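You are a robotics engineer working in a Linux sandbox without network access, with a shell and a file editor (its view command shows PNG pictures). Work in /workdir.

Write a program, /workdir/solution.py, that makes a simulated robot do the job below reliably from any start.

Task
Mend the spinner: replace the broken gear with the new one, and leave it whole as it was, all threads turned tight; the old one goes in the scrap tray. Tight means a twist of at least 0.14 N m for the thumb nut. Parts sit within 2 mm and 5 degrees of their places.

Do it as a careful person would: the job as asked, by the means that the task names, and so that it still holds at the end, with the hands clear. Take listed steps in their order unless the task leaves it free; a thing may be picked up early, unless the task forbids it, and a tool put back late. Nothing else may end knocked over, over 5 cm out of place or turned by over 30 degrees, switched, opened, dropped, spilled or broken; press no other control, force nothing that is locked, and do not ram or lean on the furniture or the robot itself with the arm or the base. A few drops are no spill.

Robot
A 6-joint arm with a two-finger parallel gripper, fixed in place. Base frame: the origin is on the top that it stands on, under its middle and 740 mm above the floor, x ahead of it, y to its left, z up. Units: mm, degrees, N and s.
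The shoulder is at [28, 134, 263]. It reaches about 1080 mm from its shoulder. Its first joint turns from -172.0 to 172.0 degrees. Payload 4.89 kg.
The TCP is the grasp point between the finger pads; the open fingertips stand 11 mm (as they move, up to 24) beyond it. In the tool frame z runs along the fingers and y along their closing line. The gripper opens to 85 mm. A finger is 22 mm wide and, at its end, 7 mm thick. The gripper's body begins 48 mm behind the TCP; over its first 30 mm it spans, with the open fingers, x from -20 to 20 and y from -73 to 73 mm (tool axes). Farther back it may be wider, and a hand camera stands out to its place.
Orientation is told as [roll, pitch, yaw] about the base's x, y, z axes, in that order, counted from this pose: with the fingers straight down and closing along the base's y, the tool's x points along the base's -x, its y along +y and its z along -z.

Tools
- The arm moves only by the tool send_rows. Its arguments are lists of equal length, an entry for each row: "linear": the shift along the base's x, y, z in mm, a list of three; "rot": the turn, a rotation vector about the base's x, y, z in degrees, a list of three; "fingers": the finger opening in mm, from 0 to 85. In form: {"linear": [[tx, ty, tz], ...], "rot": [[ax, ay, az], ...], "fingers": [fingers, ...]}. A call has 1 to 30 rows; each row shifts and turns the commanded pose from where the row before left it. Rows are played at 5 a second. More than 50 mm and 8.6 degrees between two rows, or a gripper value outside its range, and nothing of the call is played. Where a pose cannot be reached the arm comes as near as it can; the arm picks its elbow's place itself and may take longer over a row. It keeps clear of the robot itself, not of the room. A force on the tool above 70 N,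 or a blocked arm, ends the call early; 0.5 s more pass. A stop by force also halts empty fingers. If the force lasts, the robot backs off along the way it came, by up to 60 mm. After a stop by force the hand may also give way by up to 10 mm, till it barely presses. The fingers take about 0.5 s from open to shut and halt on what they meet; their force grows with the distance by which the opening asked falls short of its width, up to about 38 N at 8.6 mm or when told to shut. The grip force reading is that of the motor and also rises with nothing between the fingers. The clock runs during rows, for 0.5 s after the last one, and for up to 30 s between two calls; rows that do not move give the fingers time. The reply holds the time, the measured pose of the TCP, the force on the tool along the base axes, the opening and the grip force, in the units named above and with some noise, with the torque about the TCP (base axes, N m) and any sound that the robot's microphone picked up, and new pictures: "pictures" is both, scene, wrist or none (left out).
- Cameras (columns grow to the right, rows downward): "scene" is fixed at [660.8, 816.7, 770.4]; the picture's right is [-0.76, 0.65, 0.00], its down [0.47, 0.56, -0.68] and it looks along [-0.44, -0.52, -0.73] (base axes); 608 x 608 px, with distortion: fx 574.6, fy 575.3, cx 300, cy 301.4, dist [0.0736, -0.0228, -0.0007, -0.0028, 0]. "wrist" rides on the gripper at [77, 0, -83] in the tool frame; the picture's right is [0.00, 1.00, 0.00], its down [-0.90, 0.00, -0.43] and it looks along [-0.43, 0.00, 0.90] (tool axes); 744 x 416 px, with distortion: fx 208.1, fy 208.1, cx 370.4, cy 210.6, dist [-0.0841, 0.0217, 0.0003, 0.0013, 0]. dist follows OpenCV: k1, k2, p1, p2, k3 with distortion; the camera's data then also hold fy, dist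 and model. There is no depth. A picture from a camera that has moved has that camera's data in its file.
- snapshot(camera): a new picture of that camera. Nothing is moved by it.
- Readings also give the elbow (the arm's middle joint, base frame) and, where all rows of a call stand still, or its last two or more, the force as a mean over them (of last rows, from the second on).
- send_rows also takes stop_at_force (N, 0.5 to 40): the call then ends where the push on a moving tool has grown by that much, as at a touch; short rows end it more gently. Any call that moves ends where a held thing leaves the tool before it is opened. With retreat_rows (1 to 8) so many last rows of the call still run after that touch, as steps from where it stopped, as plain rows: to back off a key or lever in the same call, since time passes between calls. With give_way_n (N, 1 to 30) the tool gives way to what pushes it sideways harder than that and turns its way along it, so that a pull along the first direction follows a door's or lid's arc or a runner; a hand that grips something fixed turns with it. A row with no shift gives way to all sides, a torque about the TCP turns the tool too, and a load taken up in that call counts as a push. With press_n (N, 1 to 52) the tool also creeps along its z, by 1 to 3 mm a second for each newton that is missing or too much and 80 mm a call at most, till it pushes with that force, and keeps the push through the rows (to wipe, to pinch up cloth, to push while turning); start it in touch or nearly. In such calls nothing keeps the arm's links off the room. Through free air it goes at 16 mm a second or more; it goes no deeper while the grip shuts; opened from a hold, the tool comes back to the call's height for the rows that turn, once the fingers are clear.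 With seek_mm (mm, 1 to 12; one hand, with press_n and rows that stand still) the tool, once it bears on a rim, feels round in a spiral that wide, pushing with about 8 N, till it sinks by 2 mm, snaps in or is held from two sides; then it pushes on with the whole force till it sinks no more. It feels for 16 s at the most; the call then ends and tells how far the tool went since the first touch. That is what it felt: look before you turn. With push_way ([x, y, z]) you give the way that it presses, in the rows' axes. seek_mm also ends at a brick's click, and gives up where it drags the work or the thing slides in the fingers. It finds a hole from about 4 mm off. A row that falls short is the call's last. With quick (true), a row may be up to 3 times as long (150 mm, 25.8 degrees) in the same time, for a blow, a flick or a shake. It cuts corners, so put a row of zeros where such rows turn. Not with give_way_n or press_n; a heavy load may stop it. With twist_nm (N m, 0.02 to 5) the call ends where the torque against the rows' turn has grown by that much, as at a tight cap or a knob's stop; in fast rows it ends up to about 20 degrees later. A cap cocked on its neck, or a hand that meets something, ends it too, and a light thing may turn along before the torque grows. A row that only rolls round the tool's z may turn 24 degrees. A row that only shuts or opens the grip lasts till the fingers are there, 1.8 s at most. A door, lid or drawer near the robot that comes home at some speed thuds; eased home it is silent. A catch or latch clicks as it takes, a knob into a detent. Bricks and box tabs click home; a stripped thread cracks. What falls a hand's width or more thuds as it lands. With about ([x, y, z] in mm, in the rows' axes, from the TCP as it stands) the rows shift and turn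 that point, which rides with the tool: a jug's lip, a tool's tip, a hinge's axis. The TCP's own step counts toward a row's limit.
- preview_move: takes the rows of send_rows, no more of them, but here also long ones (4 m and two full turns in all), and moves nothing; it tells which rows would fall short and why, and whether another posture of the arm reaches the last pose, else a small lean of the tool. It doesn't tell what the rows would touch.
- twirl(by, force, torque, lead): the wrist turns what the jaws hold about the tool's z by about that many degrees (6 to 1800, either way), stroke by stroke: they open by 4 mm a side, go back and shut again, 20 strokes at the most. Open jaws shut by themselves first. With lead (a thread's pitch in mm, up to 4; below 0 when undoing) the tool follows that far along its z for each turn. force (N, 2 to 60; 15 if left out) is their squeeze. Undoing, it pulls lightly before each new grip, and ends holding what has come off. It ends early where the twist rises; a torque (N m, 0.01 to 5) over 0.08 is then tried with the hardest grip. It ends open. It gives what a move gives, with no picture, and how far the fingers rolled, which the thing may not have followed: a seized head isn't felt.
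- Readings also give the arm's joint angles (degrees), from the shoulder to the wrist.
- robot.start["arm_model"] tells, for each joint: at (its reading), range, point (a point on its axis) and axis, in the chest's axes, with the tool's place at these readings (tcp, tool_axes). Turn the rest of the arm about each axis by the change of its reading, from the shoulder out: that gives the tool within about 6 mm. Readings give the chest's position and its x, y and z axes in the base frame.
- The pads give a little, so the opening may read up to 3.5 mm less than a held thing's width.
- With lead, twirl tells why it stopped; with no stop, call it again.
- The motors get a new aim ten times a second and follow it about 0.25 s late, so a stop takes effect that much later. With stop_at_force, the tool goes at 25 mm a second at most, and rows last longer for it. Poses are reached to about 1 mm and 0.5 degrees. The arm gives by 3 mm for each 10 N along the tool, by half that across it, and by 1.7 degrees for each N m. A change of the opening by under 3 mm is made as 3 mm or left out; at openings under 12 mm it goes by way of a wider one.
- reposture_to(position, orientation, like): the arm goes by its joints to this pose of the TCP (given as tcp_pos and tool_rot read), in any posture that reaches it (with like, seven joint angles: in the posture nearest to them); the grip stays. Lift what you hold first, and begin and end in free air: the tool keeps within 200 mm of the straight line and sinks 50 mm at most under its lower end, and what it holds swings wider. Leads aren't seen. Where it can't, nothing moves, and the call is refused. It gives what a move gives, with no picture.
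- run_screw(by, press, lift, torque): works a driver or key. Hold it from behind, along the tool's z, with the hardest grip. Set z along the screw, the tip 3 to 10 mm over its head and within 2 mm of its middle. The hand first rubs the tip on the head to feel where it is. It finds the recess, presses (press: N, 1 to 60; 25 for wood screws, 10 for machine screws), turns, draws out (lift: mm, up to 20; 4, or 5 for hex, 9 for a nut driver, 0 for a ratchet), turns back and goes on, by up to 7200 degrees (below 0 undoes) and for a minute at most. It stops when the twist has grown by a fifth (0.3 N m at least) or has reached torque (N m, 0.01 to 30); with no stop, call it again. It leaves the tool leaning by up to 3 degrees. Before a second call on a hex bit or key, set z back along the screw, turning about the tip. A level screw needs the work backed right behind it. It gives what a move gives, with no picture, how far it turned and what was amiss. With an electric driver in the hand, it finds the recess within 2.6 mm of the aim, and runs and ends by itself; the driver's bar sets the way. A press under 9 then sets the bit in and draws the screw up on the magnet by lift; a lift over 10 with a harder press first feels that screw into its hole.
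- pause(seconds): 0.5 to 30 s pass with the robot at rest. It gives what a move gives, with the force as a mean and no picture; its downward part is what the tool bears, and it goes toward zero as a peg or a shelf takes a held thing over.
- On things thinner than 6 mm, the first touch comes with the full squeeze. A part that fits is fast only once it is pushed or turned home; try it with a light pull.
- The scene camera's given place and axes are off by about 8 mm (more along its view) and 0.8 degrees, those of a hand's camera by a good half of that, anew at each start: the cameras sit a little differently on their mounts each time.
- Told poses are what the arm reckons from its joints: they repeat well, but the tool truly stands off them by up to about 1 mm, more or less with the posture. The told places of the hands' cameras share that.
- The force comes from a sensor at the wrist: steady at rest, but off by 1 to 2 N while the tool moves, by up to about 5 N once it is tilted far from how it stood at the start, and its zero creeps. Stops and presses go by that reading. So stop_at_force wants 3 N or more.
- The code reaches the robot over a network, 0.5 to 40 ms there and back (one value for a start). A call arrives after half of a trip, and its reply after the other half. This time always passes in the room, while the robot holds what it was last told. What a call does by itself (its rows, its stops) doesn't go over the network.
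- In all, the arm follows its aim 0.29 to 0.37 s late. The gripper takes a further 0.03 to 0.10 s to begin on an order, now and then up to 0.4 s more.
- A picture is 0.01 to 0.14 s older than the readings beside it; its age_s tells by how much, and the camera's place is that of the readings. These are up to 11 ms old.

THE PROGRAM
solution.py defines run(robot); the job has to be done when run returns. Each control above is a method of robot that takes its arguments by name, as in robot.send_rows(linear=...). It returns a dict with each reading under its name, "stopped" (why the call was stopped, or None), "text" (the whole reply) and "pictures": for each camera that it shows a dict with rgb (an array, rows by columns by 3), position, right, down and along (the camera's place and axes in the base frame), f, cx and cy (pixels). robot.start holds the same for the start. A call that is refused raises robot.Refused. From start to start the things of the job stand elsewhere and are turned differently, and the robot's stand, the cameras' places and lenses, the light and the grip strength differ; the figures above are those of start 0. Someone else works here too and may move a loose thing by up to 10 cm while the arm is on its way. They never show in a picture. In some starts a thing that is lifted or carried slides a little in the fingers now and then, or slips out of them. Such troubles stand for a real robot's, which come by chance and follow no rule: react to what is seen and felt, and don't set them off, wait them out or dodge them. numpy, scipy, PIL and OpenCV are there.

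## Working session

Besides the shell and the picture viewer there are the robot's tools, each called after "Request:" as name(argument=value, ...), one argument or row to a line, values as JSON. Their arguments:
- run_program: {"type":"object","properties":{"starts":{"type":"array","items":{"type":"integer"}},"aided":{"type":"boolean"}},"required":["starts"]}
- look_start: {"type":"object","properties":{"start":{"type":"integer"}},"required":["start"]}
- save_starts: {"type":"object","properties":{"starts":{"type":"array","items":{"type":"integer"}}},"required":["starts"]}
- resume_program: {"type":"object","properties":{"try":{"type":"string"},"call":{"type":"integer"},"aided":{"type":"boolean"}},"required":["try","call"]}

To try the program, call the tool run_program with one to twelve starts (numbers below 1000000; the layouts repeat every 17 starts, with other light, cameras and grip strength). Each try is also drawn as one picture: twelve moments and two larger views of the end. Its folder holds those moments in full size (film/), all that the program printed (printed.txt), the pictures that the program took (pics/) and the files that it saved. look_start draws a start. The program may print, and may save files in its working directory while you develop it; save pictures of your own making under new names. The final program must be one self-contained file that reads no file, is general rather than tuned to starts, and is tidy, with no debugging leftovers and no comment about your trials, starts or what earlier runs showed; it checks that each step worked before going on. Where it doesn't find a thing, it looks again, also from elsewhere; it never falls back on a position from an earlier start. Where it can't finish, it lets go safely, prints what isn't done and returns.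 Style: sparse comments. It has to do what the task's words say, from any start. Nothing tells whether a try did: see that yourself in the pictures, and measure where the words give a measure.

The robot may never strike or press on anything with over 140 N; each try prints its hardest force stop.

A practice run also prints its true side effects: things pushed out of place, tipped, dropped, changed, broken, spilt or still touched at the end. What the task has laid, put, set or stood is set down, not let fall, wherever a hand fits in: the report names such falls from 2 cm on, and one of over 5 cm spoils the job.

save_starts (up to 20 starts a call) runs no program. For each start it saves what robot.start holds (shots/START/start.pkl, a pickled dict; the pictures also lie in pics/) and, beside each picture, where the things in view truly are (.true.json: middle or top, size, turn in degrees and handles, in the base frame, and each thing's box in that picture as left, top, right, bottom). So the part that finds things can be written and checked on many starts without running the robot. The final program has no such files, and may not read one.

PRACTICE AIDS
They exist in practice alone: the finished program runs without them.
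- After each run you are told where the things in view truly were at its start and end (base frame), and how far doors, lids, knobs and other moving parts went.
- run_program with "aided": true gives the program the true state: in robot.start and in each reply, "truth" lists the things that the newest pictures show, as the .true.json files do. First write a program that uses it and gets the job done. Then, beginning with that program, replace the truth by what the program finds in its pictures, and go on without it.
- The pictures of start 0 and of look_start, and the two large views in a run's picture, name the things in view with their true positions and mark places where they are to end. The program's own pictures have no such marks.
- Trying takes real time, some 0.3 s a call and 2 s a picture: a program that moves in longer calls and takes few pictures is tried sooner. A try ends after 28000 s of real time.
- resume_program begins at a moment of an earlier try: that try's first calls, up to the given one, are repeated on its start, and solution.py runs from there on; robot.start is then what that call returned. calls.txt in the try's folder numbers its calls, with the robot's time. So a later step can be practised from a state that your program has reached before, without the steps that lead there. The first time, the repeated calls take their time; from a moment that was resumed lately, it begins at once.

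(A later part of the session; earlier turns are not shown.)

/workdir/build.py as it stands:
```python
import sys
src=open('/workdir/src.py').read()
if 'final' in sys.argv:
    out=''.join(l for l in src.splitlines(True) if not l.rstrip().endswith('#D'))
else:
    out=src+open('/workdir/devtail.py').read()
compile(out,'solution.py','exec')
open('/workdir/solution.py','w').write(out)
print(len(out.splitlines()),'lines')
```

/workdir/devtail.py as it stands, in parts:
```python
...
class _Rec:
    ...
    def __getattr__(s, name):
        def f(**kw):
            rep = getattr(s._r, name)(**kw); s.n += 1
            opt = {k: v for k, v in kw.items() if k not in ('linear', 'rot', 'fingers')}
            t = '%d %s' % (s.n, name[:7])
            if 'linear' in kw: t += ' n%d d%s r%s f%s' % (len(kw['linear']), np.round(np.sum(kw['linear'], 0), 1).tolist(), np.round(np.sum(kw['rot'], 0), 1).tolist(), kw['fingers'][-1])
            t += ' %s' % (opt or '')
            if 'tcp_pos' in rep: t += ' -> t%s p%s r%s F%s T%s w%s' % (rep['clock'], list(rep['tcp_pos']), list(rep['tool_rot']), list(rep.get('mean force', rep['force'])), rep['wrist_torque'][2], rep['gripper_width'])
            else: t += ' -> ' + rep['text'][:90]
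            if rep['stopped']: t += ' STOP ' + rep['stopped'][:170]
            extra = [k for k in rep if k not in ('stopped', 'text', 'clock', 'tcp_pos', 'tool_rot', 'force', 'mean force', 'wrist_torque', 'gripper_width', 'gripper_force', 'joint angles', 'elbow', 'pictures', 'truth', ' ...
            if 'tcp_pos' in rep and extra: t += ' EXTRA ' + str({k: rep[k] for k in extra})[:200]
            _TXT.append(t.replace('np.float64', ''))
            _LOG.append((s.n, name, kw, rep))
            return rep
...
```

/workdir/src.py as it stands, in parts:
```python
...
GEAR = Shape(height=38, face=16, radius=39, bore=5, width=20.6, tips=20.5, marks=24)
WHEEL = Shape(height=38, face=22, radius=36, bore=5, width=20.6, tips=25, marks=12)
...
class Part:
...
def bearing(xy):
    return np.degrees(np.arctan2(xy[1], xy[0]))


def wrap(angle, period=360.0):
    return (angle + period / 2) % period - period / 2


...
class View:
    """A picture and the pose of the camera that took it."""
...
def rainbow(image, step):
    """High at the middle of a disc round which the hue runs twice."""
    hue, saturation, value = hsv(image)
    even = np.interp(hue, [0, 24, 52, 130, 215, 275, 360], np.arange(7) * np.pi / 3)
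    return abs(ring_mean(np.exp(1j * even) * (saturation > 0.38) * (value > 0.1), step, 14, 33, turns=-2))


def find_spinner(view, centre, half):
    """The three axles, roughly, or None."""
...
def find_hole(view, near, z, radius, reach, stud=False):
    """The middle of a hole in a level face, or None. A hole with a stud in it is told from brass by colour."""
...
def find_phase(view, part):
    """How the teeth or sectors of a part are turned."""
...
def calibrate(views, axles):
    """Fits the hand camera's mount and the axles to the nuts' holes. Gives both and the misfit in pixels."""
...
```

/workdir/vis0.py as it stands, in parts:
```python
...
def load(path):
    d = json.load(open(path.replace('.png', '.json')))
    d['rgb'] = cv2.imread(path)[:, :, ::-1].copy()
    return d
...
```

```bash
            axles = find_spinner(self.scene_view(), np.zeros(2), 950)
        home = bearing(arm.position)
        for swing in (0, 40, 80, 40, 0, -40, -80, -120):
            if axles is not None:
                break
            spot = at(560 * unit(home + swing), HIGH)
            if arm.reaches(spot, home + swing):
                arm.go(spot, home + swing, 0, 45, pictures='both')
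                axles = find_spinner(self.wrist_view(), spot[:2], 450)
                if axles is None:
                    axles = find_spinner(View(arm.now, 'scene'), np.zeros(2), 950)
        if axles is None:
            raise Trouble('the spinner was not found')
        return axles

    def survey(self):
        """Finds the spinner and what lies round it, and calibrates the hand camera on its nuts."""
        scene = View(self.arm.now, 'scene')
        self.axles = self.spot_spinner()
        for z in (HIGH, 190):
            outward = bearing(self.axles[1])
            self.heading = outward + wrap(bearing(self.axles[2] - self.axles[0]) - outward, 180)
            view = self.look(self.axles[1], z, 90 if z == HIGH else 30)
            axles = find_spinner(view, self.axles[1], 260)
            if axles is None:
                raise Trouble('the spinner does not show from above')
            self.axles = axles
            if z == HIGH:
                overview = view
        views = [view]
        for shift in (0, 12):
            for axle, yaw, back, z in ((1, 90, 70, 125), (2, 90, 0, 104), (2, 0, 0, 104), (1, 0, 0, 104),
                                       (1, -90, 0, 104), (1, -90, 60, 125)):
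                yaw += self.heading
                self.arm.go(at(self.axles[axle] + back * unit(yaw), z + shift), yaw, 0, pictures='wrist')
                views.append(self.wrist_view())
            correction, axles, error = calibrate(views, self.axles)
            if error < 0.5:
                break
        else:
            raise Trouble('the nuts could not be measured')
        self.correction, self.axles = correction, axles
        overview.correct(correction)

        image, xy = overview.plan(axles[1], 0, 200, 2.0)
        across = (xy - axles[1]) @ unit(self.heading + 90)
        beside = (abs(abs(across) - 115) < 35) & (abs((xy - axles[1]) @ unit(self.heading)) < 120)
        self.table = np.median(image[beside & (image.sum(-1) > 0.1)], 0)
        side = np.sign(np.sum(self.bare(image) * (abs(abs(across) - 140) < 60) * np.sign(across)) + 0.5)
        self.aside = side * unit(self.heading + 90)
        dbg('table', self.table, 'side', side)  #D

        new = Part('new gear', GEAR, 'orange', axles[1] + 150 * self.aside)
        self.tray = axles[1]
        for view in (overview, scene):
            found = self.search(view, new, axles[1] + 200 * self.aside - 150 * unit(self.heading), 300)
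            new.xy = new.xy if found is None else found
            tray = find_tray(view, axles[1], 500)
            self.tray = self.tray if tray is None else tray[0]
        self.parts = [Part('wheel nut', NUT, 'brass', axles[2], NUT_SEAT),
                      Part('gear nut', NUT, 'brass', axles[1], NUT_SEAT),
                      Part('colour wheel', WHEEL, 'rainbow', axles[2], GEAR_SEAT),
                      Part('broken gear', GEAR, 'white', axles[1], GEAR_SEAT), new]

    # ---- taking and laying down

    def grip_pose(self, part, yaw, lean=0.0):
        tilt = np.radians(abs(lean))
        z = part.foot + part.shape.tips + (FINGERTIP - PINCH) * np.cos(tilt) + FINGER_HALF * np.sin(tilt)
        return at(part.xy, z) + attitude(yaw, lean).apply([0, 0, PINCH])

    def stance(self, part):
        """A yaw and the least lean with which the arm reaches a part."""
        for lean in (0, 14, -14, 22, -22, 30, -30, 38, -38):
            for yaw in self.heading + np.array([0, 45, -45, 90, -90]):
                pose = self.grip_pose(part, yaw, lean)
                if self.arm.reaches(at(pose[:2], TRAVEL), yaw, lean, TRAVEL - pose[2]):
                    return yaw, lean
        raise Trouble('the %s is out of reach' % part.name)

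    def shut_on(self, part, **options):
        self.arm.fingers(SHUT, **options)
        return abs(self.arm.width - part.shape.width) < 2.5

    def note_hold(self, part, top):
        """Remembers where the middle of the held part's top is, in the hand."""
        arm = self.arm
        self.held, self.hold = part, arm.turn.inv().apply(top - arm.position)
        self.hold_phase = part.phase - arm.yaw
        dbg('hold', part.name, self.hold)  #D

    def top(self):
        return self.arm.position + self.arm.turn.apply(self.hold)

    def foot(self):
        return self.top()[2] - self.held.shape.height

    def level(self, foot):
        """The TCP height that brings the held part's foot to this level."""
        return foot + self.arm.position[2] - self.foot()

    def still_held(self):
        if abs(self.arm.width - self.held.shape.width) > 4:
            raise Lost('the %s slipped out' % self.held.name)

    def check_hold(self):
        self.still_held()
        if self.bore(self.held, 1.0, self.top()) is None:
            raise Slid('the %s slid in the fingers' % self.held.name)

    def let_go(self):
        part = self.held
        part.xy, part.foot = self.top()[:2], self.foot()
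        self.arm.fingers(OPEN)
        self.held = None
        self.arm.rise(TRAVEL)

    def take(self, part):
        """One go at taking a loose part. True if it is held."""
        arm, shape = self.arm, part.shape
        arm.opening = OPEN
        view = self.locate(part)
        yaw, lean = self.stance(part)
        clear = [0, 0, shape.height - shape.tips + 10]
        self.travel(self.grip_pose(part, yaw, lean) + clear, yaw, lean, pictures='wrist')
        hole = self.bore(part, 5)
        if hole is None:
            return False
        part.xy = hole
        if shape.marks:
            part.phase = find_phase(view, part)
        pose = self.grip_pose(part, yaw, lean)
        arm.centre(pose[:2], np.zeros(3))
        if arm.sink(pose[2], slow=2) or self.bore(part, 2) is None or not self.shut_on(part, pictures='wrist'):
            arm.fingers(OPEN)
            return False
        hole = self.bore(part, 2)
        if hole is None:
            arm.fingers(OPEN)
            return False
        self.note_hold(part, at(hole, part.foot + shape.height))
        return True

    def pick(self, part):
        """Takes a loose part with the hand upright; one that is too awkward for that is first fetched."""
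        for _ in range(6):
            if self.take(part):
                if abs(self.arm.now['tool_rot'][1]) < 5:
                    return
                self.park()
        raise Trouble('the %s could not be taken' % part.name)

    def carry_over(self, xy, foot, yaw=None, **options):
        arm = self.arm
        yaw = self.heading if yaw is None else yaw
        lean = arm.now['tool_rot'][1] if abs(arm.now['tool_rot'][1]) > 5 else 0.0
        top = at(xy, foot + self.held.shape.height)
        self.travel(top - attitude(yaw, lean).apply(self.hold), yaw, lean, **options)
        self.still_held()

    def set_down(self, floor):
        """Lowers the held part till it stands. True if that was at the floor, allowing for a slide."""
        touched = self.arm.sink(self.level(floor - 3), slow=7)
        self.still_held()
        dbg('set down', touched, self.foot())  #D
        return touched and self.foot() < floor + self.held.shape.height - self.held.shape.tips

    def free_spots(self, radius):
        along = unit(self.heading)
        for offset in (70, 0, -70, -140, 140, -210) if radius < 20 else (-70, 0, 70, -140, 140, -210):
            wish = self.axles[1] + 125 * self.aside + offset * along
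            image, xy = self.look(wish, 150).plan(wish, 0, 130, 2.0)
            bare = cv2.medianBlur(np.uint8(self.bare(image)), 5)
            room = 2.0 * distance_transform_edt(bare)
            spot, score = best(-apart(xy, wish), xy, room >= max(42, radius + 14))
            dbg('spot', spot, score, room.max())  #D
            if score > -45:
                yield spot

    def park(self):
        part = self.held
        lean = self.arm.now['tool_rot'][1]
        for spot in self.free_spots(part.shape.radius):
            self.arm.go(self.arm.aim, self.heading, lean if abs(lean) > 5 else 0)
            self.carry_over(spot, 30)
            if self.set_down(0):
                self.let_go()
                part.foot = 0.0
                return
        raise Trouble('there is no room for the %s' % part.name)

    # ---- nuts

    def regrip_nut(self, nut, wrist):
        """Grips a nut on its stud with the wrist joint turned to this angle. Gives the idle twist."""
        arm = self.arm
        if arm.opening != OPEN:
            arm.fingers(OPEN)
        arm.roll(arm.wrist - wrist, still=0)
        arm.go(self.grip_pose(nut, 0), arm.yaw + arm.wrist - wrist, 0)
        idle = arm.twist
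        if not self.shut_on(nut):
            raise Trouble('the %s is not between the fingers' % nut.name)
        return idle

    def unscrew(self, nut):
        arm = self.arm
        arm.opening = OPEN
        pose = self.grip_pose(nut, 0)
        self.travel(pose + [0, 0, 25])
        if arm.sink(pose[2], slow=2):
            raise Trouble('the %s is blocked' % nut.name)
        for _ in range(14):
            self.regrip_nut(nut, WRIST_RANGE)
            arm.play([[0, 0, 0.9]], still=0)
            arm.roll(2 * WRIST_RANGE)
            nut.foot = min(nut.foot + 2 * WRIST_RANGE / 360, THREAD_START)
            if nut.foot > THREAD_START - 1.5:
                self.note_hold(nut, at(nut.xy, nut.foot + NUT.height))
                if not arm.play([[0, 0, 1.5]] * 8, stop_at_force=6):
                    arm.rise(TRAVEL - 20)
                    arm.roll(self.heading - arm.yaw)
                    return
                self.held = None
        raise Trouble('the %s does not come off' % nut.name)

    def start_nut(self, nut, axle):
        """Sets the held nut on the first thread of its stud."""
        arm = self.arm
        self.carry_over(axle, STUD_TOP + 12, pictures='wrist')
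        self.check_hold()
        for _ in range(3):
            arm.centre(axle, self.hold)
            arm.sink(self.level(THREAD_START - 2), slow=10)
            if self.foot() > THREAD_START + 2:
                arm.play(press_n=8, seek_mm=4)
            self.still_held()
            dbg('nut at', self.foot(), self.top()[:2] - axle)  #D
            if THREAD_START - 2 < self.foot() < THREAD_START + 2 and apart(self.top()[:2], axle) < 3:
                nut.xy, nut.foot = axle, THREAD_START
                self.held = None
                return
            arm.rise(self.level(STUD_TOP + 8), pictures='wrist')
            self.check_hold()
        raise Slid('the %s does not find its stud' % nut.name)

    def tighten(self, nut):
        arm = self.arm
        nut.foot = NUT_SEAT + 1
        turned = 0.0
        for _ in range(14):
            before = arm.yaw
            firm = arm.roll(arm.wrist - WRIST_RANGE, 23 if turned < 1500 else 12, press_n=4, twist_nm=0.1)
            turned += before - arm.yaw
            idle = self.regrip_nut(nut, 90 if firm else -WRIST_RANGE)
            for _ in range(30 if firm else 0):
                arm.roll(-1.5, still=2)
                if abs(arm.twist - idle) >= TIGHT:
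                    dbg('tight', turned, arm.twist - idle)  #D
                    arm.fingers(OPEN)
                    nut.foot = NUT_SEAT
                    return
        raise Trouble('the %s does not get tight' % nut.name)

    # ---- gears

    def lift_off(self, part):
        """Draws a gear off its axle, noting how it was turned."""
        arm = self.arm
        arm.opening = OPEN
        part.phase = find_phase(self.look(part.xy, ahead=0), part)
        pose = self.grip_pose(part, self.heading)
        self.travel(pose + [0, 0, 40])
        arm.centre(part.xy, np.zeros(3))
        if arm.sink(pose[2], slow=2) or not self.shut_on(part):
            raise Trouble('the %s could not be gripped' % part.name)
        self.note_hold(part, at(part.xy, part.foot + part.shape.height))
        arm.go(at(arm.aim[:2], TRAVEL), pace=8)

    def mount(self, part, axle, phase, clash):
        """Slides the held gear down its axle and into mesh; at the height `clash` it would stand on teeth."""
        arm = self.arm
        yaw = self.heading + wrap(phase - self.hold_phase - self.heading, 360 / part.shape.marks)
        self.carry_over(axle, STUD_TOP + 20, yaw, pictures='wrist')
        self.check_hold()
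        arm.centre(axle, self.hold)
        idle = arm.force
        arm.sink(self.level(NUT_SEAT - 4), 6, slow=8)
        swings = iter([15, -8, 16, -30, 30, -15, 15, -15, 15, -15])
        for _ in range(10):
            dbg('mount', self.foot(), self.top()[:2] - axle, 'F', arm.force - idle)  #D
            self.still_held()
            if self.foot() < GEAR_SEAT + 1.3:
                part.phase = self.hold_phase + arm.yaw
                self.let_go()
                part.xy, part.foot = axle, GEAR_SEAT
                return
            if self.foot() > NUT_SEAT - 2:
                arm.play(press_n=8, seek_mm=4)
                continue
            if abs(self.foot() - clash) < 2:
                arm.play([[0, 0, 2.5]])
                arm.roll(next(swings), 5)
            else:
                arm.play([at(np.clip(0.15 * (arm.force - idle)[:2], -1, 1), 0)])
            arm.sink(self.level(GEAR_SEAT - 2), 8, slow=4)
        arm.rise(TRAVEL)
        raise Slid('the %s does not go down its axle' % part.name)

    def scrap(self, gear):
        for height in (200, 200, HIGH):
            tray = find_tray(self.look(self.tray, height, 0), self.tray, 260)
            if tray is not None:
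                self.tray = tray[0]
                if abs(tray[1].sum() - 250) < 16:
                    break
        else:
            raise Trouble('the tray was not found')
        self.carry_over(self.tray, TRAY_RIM + 20)
        self.set_down(TRAY_FLOOR)
        self.let_go()

    # ---- the whole

    def mend(self):
        self.survey()
        wheel_nut, gear_nut, wheel, old, new = self.parts
        _, gear_axle, wheel_axle = self.axles
        for nut in (wheel_nut, gear_nut):
            self.unscrew(nut)
            self.park()
        self.lift_off(wheel)
        wheel_phase = wheel.phase
        self.park()
        self.lift_off(old)
        self.scrap(old)
        for part, axle, phase, clash in ((new, gear_axle, old.phase, 21.5), (wheel, wheel_axle, wheel_phase, 29.5)):
            for _ in range(4):
                try:
                    self.pick(part)
                    self.mount(part, axle, phase, clash)
                    break
                except Slid:
                    self.park()
        for nut, axle in ((gear_nut, gear_axle), (wheel_nut, wheel_axle)):
            for _ in range(4):
                try:
                    self.pick(nut)
                    self.start_nut(nut, axle)
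                    self.tighten(nut)
                    break
                except Slid:
                    self.park()
        self.look(gear_axle, 220)


def run(robot):
    Job(robot).mend()
E
cat > t_find.py <<'E'
import src, pickle, json, numpy as np, time
from src import *
np.set_printoptions(precision=2, suppress=True, linewidth=200)
out=[]
src.dbg=lambda *a: out.append(a)
class R: pass
for i in range(17):
    s=pickle.load(open(f'shots/{i}/start.pkl','rb'))
    T={t['name']:np.array(t['centre'][:2]) for t in json.load(open(f'shots/{i}/pics/000_scene.true.json'))['things'] if 'centre' in t}
    out.clear(); t0=time.time()
    v=View(s,'scene'); ax=find_spinner(v,np.zeros(2),950)
    if ax is None: print(i,out); continue
    r=R(); r.start=s; j=Job(r); j.axles=ax; h=bearing(ax[2]-ax[0])
    g=j.search(v,Part('g',GEAR,'orange',None),ax[1]-200*unit(h+90)-150*unit(h),300)
    tr=find_tray(v,ax[1],500)
    print(i,'%.2f'%out[0][1],ax[0]-T['crank gear'],ax[2]-T['colour wheel'],'gear %.2f'%out[1][3],None if g is None else g-T['new gear'],'tray',tr and (tr[0]-T.get('scrap tray',0),tr[1]),'%.1fs'%(time.time()-t0))
E
python3 t_find.py
```

```text
0 0.24 [ 2.5 -7.5] [-36.81 -14.53] gear 0.99 [ -1.37 -20.31] tray (array([  1.54, -22.68]), array([144.13, 142.32])) 0.2s
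1 0.24 [-20.5  -8.5] [  1.81 -38.78] gear 0.99 [-15.95  -2.43] tray (array([228.68, 264.51]), array([147.3 , 133.63])) 0.1s
2 0.26 [30.  17.5] [-13.5    9.03] gear 1.00 [24.41  8.17] tray (array([114.87, 377.01]), array([137.19, 145.52])) 0.2s
3 0.37 [  5.  -12.5] [ 18.3 -14. ] gear 0.99 [5.81 4.62] tray (array([ 5.97, -1.15]), array([128.15, 139.29])) 0.2s
4 0.32 [ 15.  -37.5] [ 28.3 -39. ] gear 0.98 [10.81 -9.38] tray (array([ 45.31, 349.64]), array([127.32, 134.39])) 0.1s
5 0.23 [-10.   22.5] [-53.5   14.03] gear 1.00 [-10.59   8.17] tray (array([-6.56, 16.36]), array([131.37, 143.47])) 0.1s
6 0.36 [ -2.5 -25. ] [  6.37 -26.11] gear 0.99 [-4.39 -1.16] tray (array([  1.63, -10.49]), array([127.16, 146.18])) 0.1s
7 0.31 [10.   7.5] [-37.65  -2.56] gear 0.85 [-1.57 -1.34] tray (array([4.23, 7.17]), array([137.23, 163.19])) 0.1s
8 0.30 [ 15.5 -20.5] [39.83 13.74] gear 1.00 [ 3.26 -8.33] tray (array([ 13.86, -20.51]), array([132.52, 157.81])) 0.2s
9 0.29 [10.   0.5] [32.31 30.78] gear 1.00 [ 3.77 10.25] tray (array([12.08, -6.41]), array([121.67, 162.9 ])) 0.2s
10 0.25 [ -2. -23.] [22.33 11.24] gear 1.00 [-4.24 -7.83] tray (array([ -2.37, -25.07]), array([132.01, 143.9 ])) 0.1s
11 0.28 [-15.    7.5] [-50.06   1.77] gear 1.00 [-11.41   3.23] tray (array([ 22.85, 372.57]), array([125.67, 146.45])) 0.1s
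12 0.29 [20. 20.] [-27.65   9.94] gear 1.00 [21.43  4.16] tray (array([22.42, 11.43]), array([130.01, 150.03])) 0.1s
13 0.32 [ 5.  22.5] [-46.74  10.7 ] gear 1.00 [-2.81 17.14] tray (array([ 2.39, 29.89]), array([131.92, 162.6 ])) 0.1s
14 0.35 [-2.5 -7.5] [-2.5 -8.3] gear 1.00 [-10.5   7.1] tray (array([-2.34,  5.86]), array([150.11, 146.12])) 0.2s
15 0.32 [20.   7.5] [-35.76  -6.17] gear 1.00 [ 4.69 -0.39] tray (array([14.19, 11.04]), array([148.12, 149.3 ])) 0.2s
16 0.34 [-2.5 17.5] [-41.81  10.47] gear 1.00 [-0.37  6.69] tray (array([ 6.72, 19.98]), array([131.  , 160.14])) 0.1s
```

```bash
cd /workdir; sed -i 's/step, 14, 33, turns=-2))/step, 14, 33, turns=2))/' src.py; python3 t_find.py | cut -c1-75
cat > t_find2.py <<'E'
import src, pickle, json, numpy as np, time
from src import *
np.set_printoptions(precision=2, suppress=True, linewidth=200)
out=[]
src.dbg=lambda *a: out.append(a)
for s in (1,2,3,4,5,6,8,9,10,13,14,15):
    L=pickle.load(open(f'runs/009_start{s}/log.pkl','rb'))
    T={t['name']:np.array(t['centre'][:2]) for t in L[3][1]['truth'] if 'centre' in t}
    P=np.array([T['crank gear'],T['broken gear'],T['colour wheel']])
    out.clear(); t0=time.time()
    a1=find_spinner(View(L[1][1],'wrist'),P[1],260); a2=find_spinner(View(L[2][1],'wrist'),P[1],260)
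    sc=[o[1] for o in out]
    cal,ax,err=calibrate([View(L[i][1],'wrist') for i in (2,3,4,5,6)],a2)
    print(s,np.array(sc),abs(a1-P).max().round(),abs(a2-P).max().round(),(ax-P).ravel(),out[-1][2:],'%.1f'%(time.time()-t0))
    if s==9: continue
    g=[t for t in L[9][1]['truth'] if t['name']=='new gear'][0]; G=np.array(g['centre'][:2])
    out.clear()
    h=[find_hole(View(L[k][1],'wrist',cal),G+1,38,5,5) for k in (8,9,11)]
    print('    ',[None if x is None else x-G for x in h],[np.array([o[5],o[7],o[9]]) for o in out])
    ph=find_phase(View(L[8][1],'wrist',cal),Part('g',GEAR,'',G)); psi=bearing(P[2]-P[0])
    print('     phase',wrap(ph-g['yaw'],15).round(1),out[-1][-1].round(2),[ (wrap(find_phase(View(L[k][1],'wrist',cal),Part('g',sh,'',ax[j],14))-psi,360/sh.marks).round(1),out[-1][-1].round(2)) for k in (4,5) for sh,j in ((GEAR,1),(WHEEL,2))])
E
python3 t_find2.py | sed 's/np.float64//g; s/array//g'
```

```text
0 0.75 [ 12.5 -20. ] [ -9.59 -22.73] gear 0.99 [ -1.1  -20.49] tray (array(
1 0.73 [-18.  -6.] [-22.89  -1.47] gear 0.99 [-12.16  -2.35] tray (array([2
2 0.71 [35.  0.] [12.91 -2.73] gear 1.00 [19.4   9.51] tray (array([114.37,
3 0.38 [ 2.5 15. ] [-1.94 14.12] gear 0.99 [5.08 1.63] tray (array([ 5.73, 
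4 0.43 [ 15. -10.] [ 10.56 -10.88] gear 0.99 [  8.58 -10.37] tray (array([ 
5 0.70 [-7.5  2.5] [-16.37   1.39] gear 1.00 [-9.59  7.24] tray (array([-6.
6 0.36 [-5.   2.5] [-9.44  1.62] gear 0.99 [-4.42 -0.87] tray (array([  1.6
7 0.69 [ 12.5 -10. ] [ -5.2  -12.04] gear 0.98 [ -2.67 -10.81] tray (array(
8 0.68 [ -2.  -10.5] [ 5.44 -2.26] gear 1.00 [ 9.15 -3.96] tray (array([ 13
9 0.55 [-7.5 10.5] [-9.14  9.  ] gear 1.00 [2.87 9.25] tray (array([12.12, 
10 0.69 [-17.  -15.5] [-6.77 -3.81] gear 1.00 [-4.12 -8.45] tray (array([ -
11 0.72 [-5. -5.] [-9.44 -5.88] gear 1.00 [-10.42   3.63] tray (array([ 22.
12 0.70 [22.5  0. ] [13.63 -1.11] gear 1.00 [22.41  3.74] tray (array([22.5
13 0.54 [0. 0.] [-8.87 -1.11] gear 1.00 [ 0.91 16.74] tray (array([ 2.19, 2
14 0.43 [-2.5 22.5] [-15.8  21. ] gear 1.00 [-9.51  8.43] tray (array([-2.4
15 0.71 [ 15. -10.] [ -7.09 -12.73] gear 1.00 [2.4  0.51] tray (array([14.3
16 0.60 [ 7.5 -2.5] [-1.37 -3.61] gear 1.00 [-1.59  7.24] tray (array([ 5.7
1 [0.56 0.67] 4.0 4.0 [ 0.25 -0.63  0.3  -0.3  -0.26 -0.7 ] (15, 'err', (0.17786937630634156), 'max', (0.34576793883519485)) 0.2
     [([-0.29, -0.35]), ([-0.1 , -0.12]), ([-0.51,  0.06])] [([4.62, 1.  , 0.92], dtype=float32), ([4.63, 1.  , 0.91], dtype=float32), ([4.71, 1.  , 0.92], dtype=float32)]
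     phase -0.4 0.68 [((0.2), (0.44)), ((0.3), (0.46)), ((0.1), (0.45)), ((0.1), (0.45))]
2 [0.52 0.65] 5.0 5.0 [ 0.29  0.21  0.23 -0.11  0.23 -0.36] (15, 'err', (0.11418944917537034), 'max', (0.2452335584026173)) 0.2
     [([-0.21, -0.13]), ([-0.17, -0.1 ]), ([0.33, 0.19])] [([4.55, 1.  , 0.92], dtype=float32), ([4.61, 1.  , 0.87], dtype=float32), ([4.8 , 1.  , 0.87], dtype=float32)]
     phase -0.5 0.69 [((-0.1), (0.44)), ((-0.0), (0.46)), ((0.1), (0.44)), ((0.0), (0.45))]
3 [0.58 0.66] 4.0 2.0 [-0.22  0.14 -0.11 -0.25 -0.   -0.64] (15, 'err', (0.08574942634035665), 'max', (0.16506562146963688)) 0.2
     [([-0.01,  0.18]), ([ 0.12, -0.15]), ([1.4 , 0.44])] [([4.77, 1.  , 0.96], dtype=float32), ([4.82, 1.  , 0.9 ], dtype=float32), ([4.92, 1.  , 0.92], dtype=float32)]
     phase -0.6 0.69 [((-0.1), (0.44)), ((-0.0), (0.42)), ((-0.0), (0.45)), ((-0.1), (0.41))]
4 [0.58 0.69] 4.0 2.0 [-0.41  0.48 -0.07  0.03  0.19 -0.45] (15, 'err', (0.11096908149597878), 'max', (0.42197662660774427)) 0.2
     [None, ([0.06, 0.01]), ([ 0.92, -0.32])] [([4.94, 1.  , 0.86], dtype=float32), ([4.94, 1.  , 0.9 ], dtype=float32)]
     phase 6.8 0.01 [((-0.3), (0.44)), ((-0.2), (0.42)), ((-0.3), (0.44)), ((-0.1), (0.4))]
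5 [0.58 0.7 ] 12.0 8.0 [ 0.34  0.52  0.42  0.09  0.54 -0.3 ] (15, 'err', (0.21123354623070442), 'max', (0.5837086958880207)) 0.2
     [None, ([0.83, 0.19]), ([0.85, 0.14])] [([4.49, 1.  , 0.83], dtype=float32), ([4.76, 1.  , 0.9 ], dtype=float32)]
     phase -2.6 0.02 [((-0.2), (0.45)), ((0.1), (0.47)), ((0.0), (0.45)), ((0.1), (0.48))]
6 [0.57 0.67] 2.0 2.0 [-0.13  0.32 -0.28 -0.31 -0.38 -0.96] (15, 'err', (0.14963204147967418), 'max', (0.5165619887936828)) 0.2
     [([-0.08, -0.76]), ([-0.13, -1.  ]), ([ 0.51, -1.11])] [([4.76, 1.  , 0.96], dtype=float32), ([4.81, 1.  , 0.88], dtype=float32), ([4.83, 1.  , 0.9 ], dtype=float32)]
     phase 0.5 0.67 [((0.1), (0.44)), ((0.1), (0.41)), ((0.3), (0.44)), ((0.3), (0.4))]
8 [0.62 0.72] 9.0 8.0 [-0.54 -0.24 -0.38 -0.54 -0.87 -0.09] (15, 'err', (0.14971672888603965), 'max', (0.2915864087219404)) 0.3
     [([-0.4 , -0.16]), ([-0.65, -0.14]), ([-0.31, -0.11])] [([4.73, 1.  , 0.93], dtype=float32), ([4.77, 1.  , 0.91], dtype=float32), ([4.81, 1.  , 0.94], dtype=float32)]
     phase 0.2 0.67 [((-0.1), (0.43)), ((0.2), (0.42)), ((0.1), (0.46)), ((0.2), (0.43))]
9 [0.57 0.68] 6.0 5.0 [-0.1  -0.14  0.6  -0.17  0.55  0.46] (15, 'err', (0.14979672515638462), 'max', (0.33347823586575487)) 0.2
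10 [0.57 0.69] 6.0 6.0 [-0.56 -0.04  0.05 -0.12 -0.12  0.49] (15, 'err', (0.13972598973579126), 'max', (0.2904728753755609)) 0.2
     [([-0.23,  0.41]), ([-0.24,  0.7 ]), ([-1.18, -0.22])] [([4.69, 1.  , 0.89], dtype=float32), ([4.73, 1.  , 0.9 ], dtype=float32), ([4.84, 1.  , 0.92], dtype=float32)]
     phase 0.1 0.68 [((0.3), (0.45)), ((0.4), (0.46)), ((0.4), (0.46)), ((0.5), (0.44))]
13 [0.56 0.65] 3.0 3.0 [ 0.02 -0.26 -0.33 -0.47 -0.6  -0.8 ] (15, 'err', (0.15781389591778067), 'max', (0.29262108295080225)) 0.2
     [([ 0.07, -0.81]), ([ 0.03, -0.56]), ([ 0.27, -0.61])] [([4.77, 1.  , 0.96], dtype=float32), ([4.81, 1.  , 0.92], dtype=float32), ([4.91, 1.  , 0.91], dtype=float32)]
     phase 0.5 0.66 [((0.2), (0.41)), ((0.4), (0.41)), ((0.3), (0.43)), ((0.4), (0.4))]
14 [0.57 0.65] 6.0 6.0 [-0.13  0.47 -0.32  0.15 -0.44 -0.14] (15, 'err', (0.1396611283475754), 'max', (0.2792887867088325)) 0.2
     [([ 0.27, -0.09]), ([0.46, 0.19]), ([1.07, 0.27])] [([4.75, 1.  , 0.92], dtype=float32), ([4.8 , 1.  , 0.89], dtype=float32), ([4.85, 1.  , 0.94], dtype=float32)]
     phase 0.4 0.69 [((0.1), (0.45)), ((0.4), (0.43)), ((0.2), (0.44)), ((0.3), (0.43))]
15 [0.57 0.68] 7.0 5.0 [ 0.67  0.32  0.44  0.19  0.36 -0.03] (15, 'err', (0.15516301624472822), 'max', (0.3211905021610164)) 0.2
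     [([ 0.06, -0.17]), ([-0.29, -0.22]), ([ 0.34, -0.04])] [([4.68, 1.  , 0.95], dtype=float32), ([4.78, 1.  , 0.9 ], dtype=float32), ([4.87, 1.  , 0.87], dtype=float32)]
     phase 0.2 0.69 [((0.1), (0.44)), ((0.1), (0.44)), ((0.2), (0.45)), ((0.1), (0.43))]
```

```bash
cd /workdir; sed -i 's/bore=5,/bore=4.8,/' src.py; python3 build.py
```

```text
892 lines
```

Request:
run_program(
  starts=[0,9,4],
  aided=true,
)

```text
start 0: the program ran to its end; ended at 378 s after 190 calls; force stops 0; side effects: none; picture: runs/011_start0/film.png
truly, at the start (base frame, mm): crank gear middle [130.0, 475.0, 33.0], turned 90.0 degrees; new gear middle [277.0, 539.0, 19.0], turned -7.0 degrees; colour wheel middle [130.0, 603.0, 33.0], turned 90.0 degrees; thumb nut middle [130.0, 475.0, 59.0], turned 90.0 degrees; thumb nut middle [130.0, 548.0, 59.0], turned 90.0 degrees; thumb nut middle [130.0, 603.0, 59.0], turned 90.0 degrees; broken gear middle [130.0, 548.0, 33.0], turned 90.0 degrees; scrap tray top [299.0, 256.0, 4.0], turned -174.0 degrees; scrap tray middle [299.0, 256.0, 15.0], turned -174.0 degrees
truly, at the end (base frame, mm): crank gear middle [130.0, 475.0, 33.0], turned 90.0 degrees; new gear middle [291.0, 589.0, 19.0], turned -34.0 degrees; colour wheel middle [260.0, 405.0, 19.0], turned 90.0 degrees; thumb nut middle [130.0, 475.0, 59.0], turned 90.0 degrees; thumb nut middle [249.0, 464.0, 7.0], turned 34.0 degrees; thumb nut middle [252.0, 623.0, 7.0], turned 16.0 degrees; broken gear middle [299.0, 255.0, 23.0], turned 90.0 degrees; scrap tray top [299.0, 256.0, 4.0], turned -174.0 degrees; scrap tray middle [299.0, 256.0, 15.0], turned -174.0 degrees; leaflet middle [-86.0, 438.0, 133.0], turned 84.0 degrees
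(top - attitude(yaw, lean).apply(self.hold), yaw, lean, **options)
    ~~~~~~~~~~~^^^^^^^^^^^^^^^^^^^^^^^^^^^^^^^^^^^^^^^^^^^^^^^^^^^^^^^^^^^^^^^^^^
  File "solution.py", line 427, in travel
    arm.rise(TRAVEL)
    ~~~~~~~~^^^^^^^^
  File "solution.py", line 374, in rise
    self.go(at(self.aim[:2], z), pace=20, **options)
    ~~~~~~~^^^^^^^^^^^^^^^^^^^^^^^^^^^^^^^^^^^^^^^^^
  File "solution.py", line 369, in go
    raise Trouble('a move was stopped: ' + stopped)
<run_path>.Trouble: a move was stopped: stopped in row 7: the held thing left the tool; the commanded pose is now the measured one

start 9: the program ran to its end; ended at 731 s after 361 calls; force stops 0; side effects: none; picture: runs/011_start9/film.png
truly, at the start (base frame, mm): crank gear middle [315.0, -428.0, 33.0], turned -45.0 degrees; new gear middle [64.0, -337.0, 19.0], turned 104.0 degrees; colour wheel middle [405.0, -518.0, 33.0], turned -45.0 degrees; thumb nut middle [315.0, -428.0, 59.0], turned -45.0 degrees; thumb nut middle [366.0, -479.0, 59.0], turned -45.0 degrees; thumb nut middle [405.0, -518.0, 59.0], turned -45.0 degrees; broken gear middle [366.0, -479.0, 33.0], turned -45.0 degrees; scrap tray top [198.0, -240.0, 4.0], turned -41.0 degrees; leaflet middle [446.0, -179.0, 133.0], turned -34.0 degrees; scrap tray middle [198.0, -240.0, 15.0], turned -41.0 degrees
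truly, at the end (base frame, mm): crank gear middle [315.0, -428.0, 33.0], turned -45.0 degrees; new gear middle [366.0, -479.0, 33.0], turned 105.0 degrees; colour wheel middle [405.0, -518.0, 33.0], turned -46.0 degrees; thumb nut middle [315.0, -428.0, 59.0], turned -45.0 degrees; thumb nut middle [366.0, -479.0, 59.0], turned -92.0 degrees; thumb nut middle [405.0, -518.0, 59.0], turned -94.0 degrees; broken gear middle [199.0, -241.0, 23.0], turned -45.0 degrees; scrap tray top [198.0, -240.0, 4.0], turned -41.0 degrees; leaflet middle [446.0, -179.0, 133.0], turned -34.0 degrees; scrap tray middle [198.0, -240.0, 15.0], turned -41.0 degrees

start 4: the program ran to its end; ended at 732 s after 339 calls; force stops 0; side effects: none; picture: runs/011_start4/film.png
truly, at the start (base frame, mm): crank gear middle [80.0, 575.0, 33.0], turned 90.0 degrees; new gear middle [214.0, 440.0, 19.0], turned -89.0 degrees; colour wheel middle [80.0, 703.0, 33.0], turned 90.0 degrees; thumb nut middle [80.0, 575.0, 59.0], turned 90.0 degrees; thumb nut middle [80.0, 648.0, 59.0], turned 90.0 degrees; thumb nut middle [80.0, 703.0, 59.0], turned 90.0 degrees; broken gear middle [80.0, 648.0, 33.0], turned 90.0 degrees; scrap tray top [30.0, 360.0, 4.0], turned 94.0 degrees; leaflet middle [-223.0, 554.0, 133.0], turned 97.0 degrees
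truly, at the end (base frame, mm): crank gear middle [80.0, 575.0, 33.0], turned 90.0 degrees; new gear middle [80.0, 648.0, 33.0], turned -90.0 degrees; colour wheel middle [80.0, 703.0, 33.0], turned 90.0 degrees; thumb nut middle [80.0, 575.0, 59.0], turned 90.0 degrees; thumb nut middle [80.0, 648.0, 59.0], turned 18.0 degrees; thumb nut middle [80.0, 703.0, 59.0], turned 21.0 degrees; broken gear middle [30.0, 359.0, 23.0], turned 89.0 degrees; scrap tray top [30.0, 360.0, 4.0], turned 94.0 degrees; leaflet middle [-223.0, 554.0, 133.0], turned 97.0 degrees; scrap tray middle [30.0, 360.0, 15.0], turned 94.0 degrees
```

```bash
cd /workdir
grep -v '# hole' runs/011_start4/trace.txt | sed 's/stopped in row/row/; s/the force on the tool changed/F chg/; s/, "/"/g; s/, /,/g' | cut -c1-230 | awk 'NR<75'
```

```text
   # spinner 0.43 [ 95. 565.] 92.00
1 send_ro n3 d[0.0,0.0,0.0] r[0.0,0.0,0.0] f85.0  -> t1.6 p[-202.3,571.5,370.5] r[0.0,0.0,0.0] F[0.01,-0.01,0.03] T-0.01 w85.3
2 preview n5 d[295.2,52.7,-30.5] r[0.0,0.0,92.0] f85.0  -> every row is in reach
3 send_ro n20 d[295.2,52.7,-30.5] r[0.0,0.0,92.0] f85.0 {'pictures': 'wrist'} -> t6.4 p[92.9,623.9,339.8] r[0.2,0.0,92.0] F[-0.42,-0.47,0.42] T-0.01 w85.3
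   # spinner 0.69 [ 77.47 575.06] 90.00
4 preview n5 d[-15.5,70.2,-149.9] r[0.0,-0.1,-2.0] f85.0  -> every row is in reach
5 send_ro n8 d[-15.5,70.2,-149.9] r[0.0,-0.1,-2.0] f85.0 {'pictures': 'wrist'} -> t8.8 p[77.1,694.3,189.7] r[0.1,0.0,90.0] F[-0.24,-0.15,0.17] T-0.01 w85.3
   # spinner 0.70 [ 77.47 575.16] 90.00
6 send_ro n19 d[-69.9,-46.5,-64.9] r[0.0,-0.0,90.0] f85.0 {'pictures': 'wrist'} -> t13.3 p[7.2,647.8,125.1] r[0.0,0.0,179.9] F[0.01,0.2,0.2] T-0.01 w85.3
7 send_ro n7 d[70.1,54.6,-21.0] r[-0.0,0.0,0.0] f85.0 {'pictures': 'wrist'} -> t15.5 p[77.7,702.3,103.9] r[0.0,0.0,179.9] F[-0.39,0.02,0.32] T-0.01 w85.3
8 send_ro n19 d[-0.1,0.0,0.0] r[0.0,0.0,-90.0] f85.0 {'pictures': 'wrist'} -> t20.0 p[77.5,702.3,103.8] r[-0.1,0.0,90.1] F[-0.78,-0.35,0.14] T-0.01 w85.3
9 send_ro n5 d[-0.0,-54.6,0.1] r[-0.0,0.0,-0.0] f85.0 {'pictures': 'wrist'} -> t21.8 p[77.7,647.7,104.0] r[-0.1,0.0,90.1] F[0.02,-0.13,0.31] T-0.01 w85.3
10 send_ro n19 d[-0.1,0.0,0.0] r[0.0,0.0,-90.0] f85.0 {'pictures': 'wrist'} -> t26.3 p[77.8,647.8,104.2] r[-0.2,0.0,0.1] F[-0.4,0.26,0.34] T-0.01 w85.3
11 send_ro n6 d[59.9,-0.0,20.9] r[0.1,0.0,-0.0] f85.0 {'pictures': 'wrist'} -> t28.3 p[137.6,647.7,125.0] r[-0.2,0.0,0.1] F[0.08,-0.25,0.73] T-0.02 w85.3
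   # calibration [ -0.3    1.09  -5.74  -0.29  -0.07  -0.12  79.97 575.38  79.87 648.01
  79.82 702.56] 20 err 0.13 max 0.28
   # table [0.61 0.56 0.67] side 1.00
   # search new gear [-207.13  729.01] 0.34
   # tray [ 26.72 408.2 ] [119.67  48.42] 2.73
   # search new gear [-191.13  723.01] 0.44
   # tray [ 45.19 349.85] [127.63 133.99] 3.58
12 send_ro n19 d[-57.7,54.8,5.0] r[0.1,0.0,90.0] f40.0  -> t33.2 p[79.5,702.4,129.6] r[0.0,0.1,89.8] F[0.14,-0.37,0.14] T-0.01 w40.5
13 send_ro n3 d[0.1,0.0,-26.3] r[0.0,-0.0,0.1] f40.0  -> t34.5 p[79.6,702.6,103.5] r[0.0,0.1,89.8] F[-0.59,-0.01,0.58] T0.0 w40.5
14 send_ro n9 d[0.0,0.0,-25.0] r[0.0,0.0,0.0] f40.0 {'stop_at_force': 5.0} -> t37.1 p[80.0,702.3,78.0] r[0.0,0.1,89.8] F[-0.25,-0.09,1.03] T0.01 w40.5
15 send_ro n8 d[0.0,0.0,0.0] r[0.0,0.0,-172.4] f40.0  -> t39.4 p[79.9,702.4,77.8] r[-0.2,0.0,-82.5] F[-0.5,-0.1,0.8] T0.0 w40.5
16 send_ro n3 d[0.1,-0.0,0.0] r[-0.0,-0.0,-0.2] f40.0  -> t40.8 p[79.9,702.4,77.8] r[-0.1,0.0,-82.5] F[-0.3,-0.12,0.55] T0.0 w40.5
17 send_ro n3 d[0.0,0.0,0.0] r[0.0,0.0,0.0] f10.0  -> t42.3 p[80.0,702.4,78.0] r[-0.2,0.0,-82.5] F[-0.05,0.05,0.91] T0.02 w25.7
18 send_ro n1 d[0.0,0.0,0.9] r[0.0,0.0,0.0] f10.0  -> t44.2 p[80.0,702.4,78.0] r[-0.2,0.0,-82.4] F[0.3,1.1,-2.9] T0.01 w25.7
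19 send_ro n15 d[0.0,0.0,0.0] r[0.0,0.0,320.0] f10.0  -> t47.9 p[79.6,702.6,79.4] r[0.1,0.0,-122.6] F[0.0,-0.5,-0.2] T-0.03 w25.1
20 send_ro n3 d[0.0,0.0,0.0] r[0.0,0.0,0.0] f40.0  -> t50.4 p[79.6,702.6,79.3] r[0.1,0.0,-122.6] F[-0.25,0.01,-0.18] T-0.01 w40.5
21 send_ro n14 d[0.0,0.0,0.0] r[0.0,0.0,-320.0] f40.0  -> t54.0 p[80.4,702.7,79.1] r[0.1,-0.2,-82.5] F[-0.1,0.0,0.2] T-0.01 w40.5
22 send_ro n3 d[-0.0,0.0,0.2] r[0.0,-0.0,0.0] f40.0  -> t55.4 p[80.4,702.7,79.7] r[0.1,-0.2,-82.5] F[-0.1,-0.29,0.06] T-0.01 w40.5
23 send_ro n3 d[0.0,0.0,0.0] r[0.0,0.0,0.0] f10.0  -> t56.9 p[79.9,702.7,79.8] r[0.0,-0.2,-82.5] F[-2.11,-0.29,0.51] T0.0 w25.9
24 send_ro n1 d[0.0,0.0,0.9] r[0.0,0.0,0.0] f10.0  -> t57.8 p[79.9,702.7,79.8] r[0.0,-0.2,-82.5] F[-3.1,-0.4,0.2] T0.0 w25.9
25 send_ro n15 d[0.0,0.0,0.0] r[0.0,0.0,320.0] f10.0  -> t61.6 p[79.9,702.6,80.9] r[0.1,-0.2,-122.8] F[-1.0,0.5,0.9] T-0.04 w25.9
26 send_ro n3 d[0.0,0.0,0.0] r[0.0,0.0,0.0] f40.0  -> t63.1 p[79.9,702.6,80.8] r[0.1,-0.2,-122.8] F[-0.74,0.27,0.72] T-0.02 w39.7
27 send_ro n14 d[0.0,0.0,0.0] r[0.0,0.0,-319.8] f40.0  -> t66.7 p[79.8,702.6,80.5] r[0.0,-0.1,-82.3] F[-0.2,0.1,0.3] T-0.01 w39.7
28 send_ro n3 d[-0.2,-0.0,-0.1] r[0.1,0.0,-0.2] f40.0  -> t68.1 p[79.8,702.5,80.5] r[0.0,-0.1,-82.3] F[-0.38,0.07,0.39] T-0.01 w39.7
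29 send_ro n3 d[0.0,0.0,0.0] r[0.0,0.0,0.0] f10.0  -> t69.6 p[79.8,702.6,80.7] r[0.0,-0.1,-82.3] F[-0.31,-0.01,0.72] T-0.01 w25.9
30 send_ro n1 d[0.0,0.0,0.9] r[0.0,0.0,0.0] f10.0  -> t71.5 p[79.8,702.6,80.7] r[0.0,-0.1,-82.3] F[-0.3,0.4,-0.1] T0.0 w25.9
31 send_ro n15 d[0.0,0.0,0.0] r[0.0,0.0,320.0] f10.0  -> t75.2 p[80.0,702.7,81.2] r[0.0,-0.1,-122.5] F[0.4,0.2,-0.6] T-0.05 w25.9
32 send_ro n3 d[0.0,0.0,0.0] r[0.0,0.0,0.0] f40.0  -> t77.7 p[80.0,702.7,81.0] r[0.0,-0.1,-122.5] F[0.15,-0.08,-0.37] T-0.02 w39.7
33 send_ro n14 d[0.0,0.0,0.0] r[0.0,0.0,-320.1] f40.0  -> t81.2 p[79.9,702.7,80.7] r[0.0,-0.1,-82.5] F[-0.2,0.0,0.2] T-0.01 w39.7
34 send_ro n3 d[0.0,0.0,-0.0] r[0.0,0.0,0.0] f40.0  -> t82.6 p[79.9,702.7,80.7] r[0.0,-0.1,-82.4] F[-0.22,0.13,0.11] T0.0 w39.7
35 send_ro n3 d[0.0,0.0,0.0] r[0.0,0.0,0.0] f10.0  -> t84.1 p[79.9,702.7,80.9] r[0.0,-0.1,-82.4] F[-0.1,-0.09,0.26] T0.0 w25.1
36 send_ro n1 d[0.0,0.0,0.9] r[0.0,0.0,0.0] f10.0  -> t86.0 p[79.9,702.7,80.9] r[0.0,-0.1,-82.4] F[0.1,0.6,-3.1] T-0.01 w25.1
37 send_ro n15 d[0.0,0.0,0.0] r[0.0,0.0,320.0] f10.0  -> t89.7 p[80.0,702.6,82.2] r[0.0,-0.1,-122.5] F[-0.9,0.4,0.0] T-0.04 w25.1
38 send_ro n3 d[0.0,0.0,0.0] r[0.0,0.0,0.0] f40.0  -> t92.2 p[79.9,702.6,82.1] r[0.0,-0.1,-122.5] F[-0.59,0.13,0.05] T-0.01 w40.5
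39 send_ro n14 d[0.0,0.0,0.0] r[0.0,0.0,-320.1] f40.0  -> t95.8 p[79.9,702.5,81.7] r[0.0,-0.1,-82.6] F[-0.6,0.1,0.1] T-0.01 w40.5
40 send_ro n3 d[-0.0,-0.0,0.2] r[0.0,0.0,0.0] f40.0  -> t97.1 p[79.8,702.5,82.7] r[0.0,-0.1,-82.6] F[-0.38,-0.17,-0.01] T-0.01 w40.5
41 send_ro n3 d[0.0,0.0,0.0] r[0.0,0.0,0.0] f10.0  -> t98.6 p[79.9,702.7,82.8] r[0.0,-0.1,-82.6] F[-0.34,-0.25,0.25] T-0.01 w25.9
42 send_ro n1 d[0.0,0.0,0.9] r[0.0,0.0,0.0] f10.0  -> t99.6 p[79.9,702.7,82.8] r[0.0,-0.1,-82.6] F[-0.5,0.0,0.3] T-0.02 w25.9
43 send_ro n15 d[0.0,0.0,0.0] r[0.0,0.0,320.0] f10.0  -> t103.3 p[79.9,702.6,83.6] r[0.0,-0.1,-122.4] F[0.0,-0.8,0.2] T-0.03 w25.9
44 send_ro n3 d[0.0,0.0,0.0] r[0.0,0.0,0.0] f40.0  -> t104.8 p[79.9,702.6,83.5] r[0.0,-0.1,-122.3] F[-0.34,-0.83,-0.06] T-0.01 w39.7
45 send_ro n14 d[0.0,0.0,0.0] r[0.0,0.0,-320.3] f40.0  -> t108.4 p[79.9,702.6,83.3] r[-0.1,0.0,-82.5] F[-0.3,0.1,0.5] T-0.01 w39.7
46 send_ro n3 d[0.0,0.0,-0.2] r[0.0,0.0,0.3] f40.0  -> t109.7 p[79.8,702.6,83.3] r[0.0,0.0,-82.5] F[-0.14,0.02,0.4] T-0.01 w39.7
47 send_ro n3 d[0.0,0.0,0.0] r[0.0,0.0,0.0] f10.0  -> t111.2 p[79.9,702.6,83.5] r[-0.1,0.0,-82.5] F[0.21,0.0,0.83] T0.0 w25.9
48 send_ro n1 d[0.0,0.0,0.9] r[0.0,0.0,0.0] f10.0  -> t112.2 p[79.9,702.6,83.5] r[-0.1,0.0,-82.5] F[0.4,0.0,0.8] T-0.01 w25.9
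49 send_ro n15 d[0.0,0.0,0.0] r[0.0,0.0,320.0] f10.0  -> t115.9 p[80.2,702.5,84.4] r[-0.1,0.0,-122.3] F[-0.6,0.0,-0.3] T-0.04 w25.9
   # hold wheel nut [  0.15  -0.33 -13.07]
50 send_ro n10 d[0.0,0.0,12.0] r[0.0,0.0,0.0] f10.0 {'stop_at_force': 6} -> t117.3 p[80.2,702.5,84.4] r[-0.1,0.0,-122.3] F[-0.9,-0.7,-1.2] T-0.02 w25.9 STOP row 4: F chg by as much as was asked; the commanded pose now lies on the 
51 send_ro n3 d[0.0,0.0,0.0] r[0.0,0.0,0.0] f40.0  -> t118.8 p[80.2,702.5,84.4] r[-0.1,0.0,-122.3] F[-0.53,-0.36,-0.39] T-0.01 w39.7
52 send_ro n14 d[0.0,0.0,0.0] r[0.0,0.0,-320.3] f40.0  -> t122.4 p[80.2,702.5,84.1] r[0.1,0.0,-82.9] F[-0.3,0.3,-0.1] T-0.01 w39.7
53 send_ro n3 d[-0.4,0.1,-0.5] r[0.0,-0.1,-0.0] f40.0  -> t123.7 p[80.2,702.5,84.2] r[0.1,0.0,-82.9] F[-0.27,0.03,0.02] T-0.02 w39.7
54 send_ro n3 d[0.0,0.0,0.0] r[0.0,0.0,0.0] f10.0  -> t125.2 p[80.2,702.5,84.3] r[0.1,0.0,-82.9] F[-0.1,0.06,0.36] T-0.02 w25.1
55 send_ro n1 d[0.0,0.0,0.9] r[0.0,0.0,0.0] f10.0  -> t127.1 p[80.2,702.5,84.3] r[0.1,0.0,-82.9] F[-0.1,0.5,-0.1] T-0.02 w25.1
56 send_ro n15 d[0.0,0.0,0.0] r[0.0,0.0,320.0] f10.0  -> t131.8 p[79.5,702.6,84.9] r[0.1,0.0,-122.6] F[-0.4,-0.3,0.7] T-0.01 w25.1
   # hold wheel nut [ -0.14   0.27 -12.9 ]
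57 send_ro n10 d[0.0,0.0,12.0] r[0.0,0.0,0.0] f10.0 {'stop_at_force': 6} -> t134.5 p[79.3,702.2,97.1] r[0.1,0.0,-122.6] F[-0.55,0.15,-0.14] T-0.02 w25.1
58 send_ro n3 d[0.0,0.0,13.1] r[0.0,0.0,0.1] f10.0  -> t135.9 p[79.6,702.6,110.0] r[0.1,0.1,-122.6] F[-0.09,-0.36,-0.14] T-0.01 w25.1
59 send_ro n8 d[0.0,0.0,0.0] r[0.0,0.0,-147.4] f10.0  -> t138.2 p[79.5,702.4,109.9] r[0.3,0.2,90.2] F[-0.6,0.5,-0.2] T-0.01 w25.1
60 preview n5 d[-125.0,72.1,40.0] r[0.0,-0.0,0.0] f10.0  -> every row is in reach
61 send_ro n4 d[0.0,0.0,20.0] r[0.0,-0.0,0.2] f10.0  -> t139.8 p[79.4,702.3,130.8] r[0.3,0.2,90.2] F[-0.49,0.07,-0.01] T-0.02 w25.1
62 send_ro n13 d[-124.8,72.1,19.8] r[0.1,-0.1,-0.2] f10.0 {'pictures': 'wrist'} -> t143.1 p[-45.7,774.8,150.3] r[0.3,0.2,90.2] F[-0.16,-0.12,-0.2] T-0.01 w25.1
```

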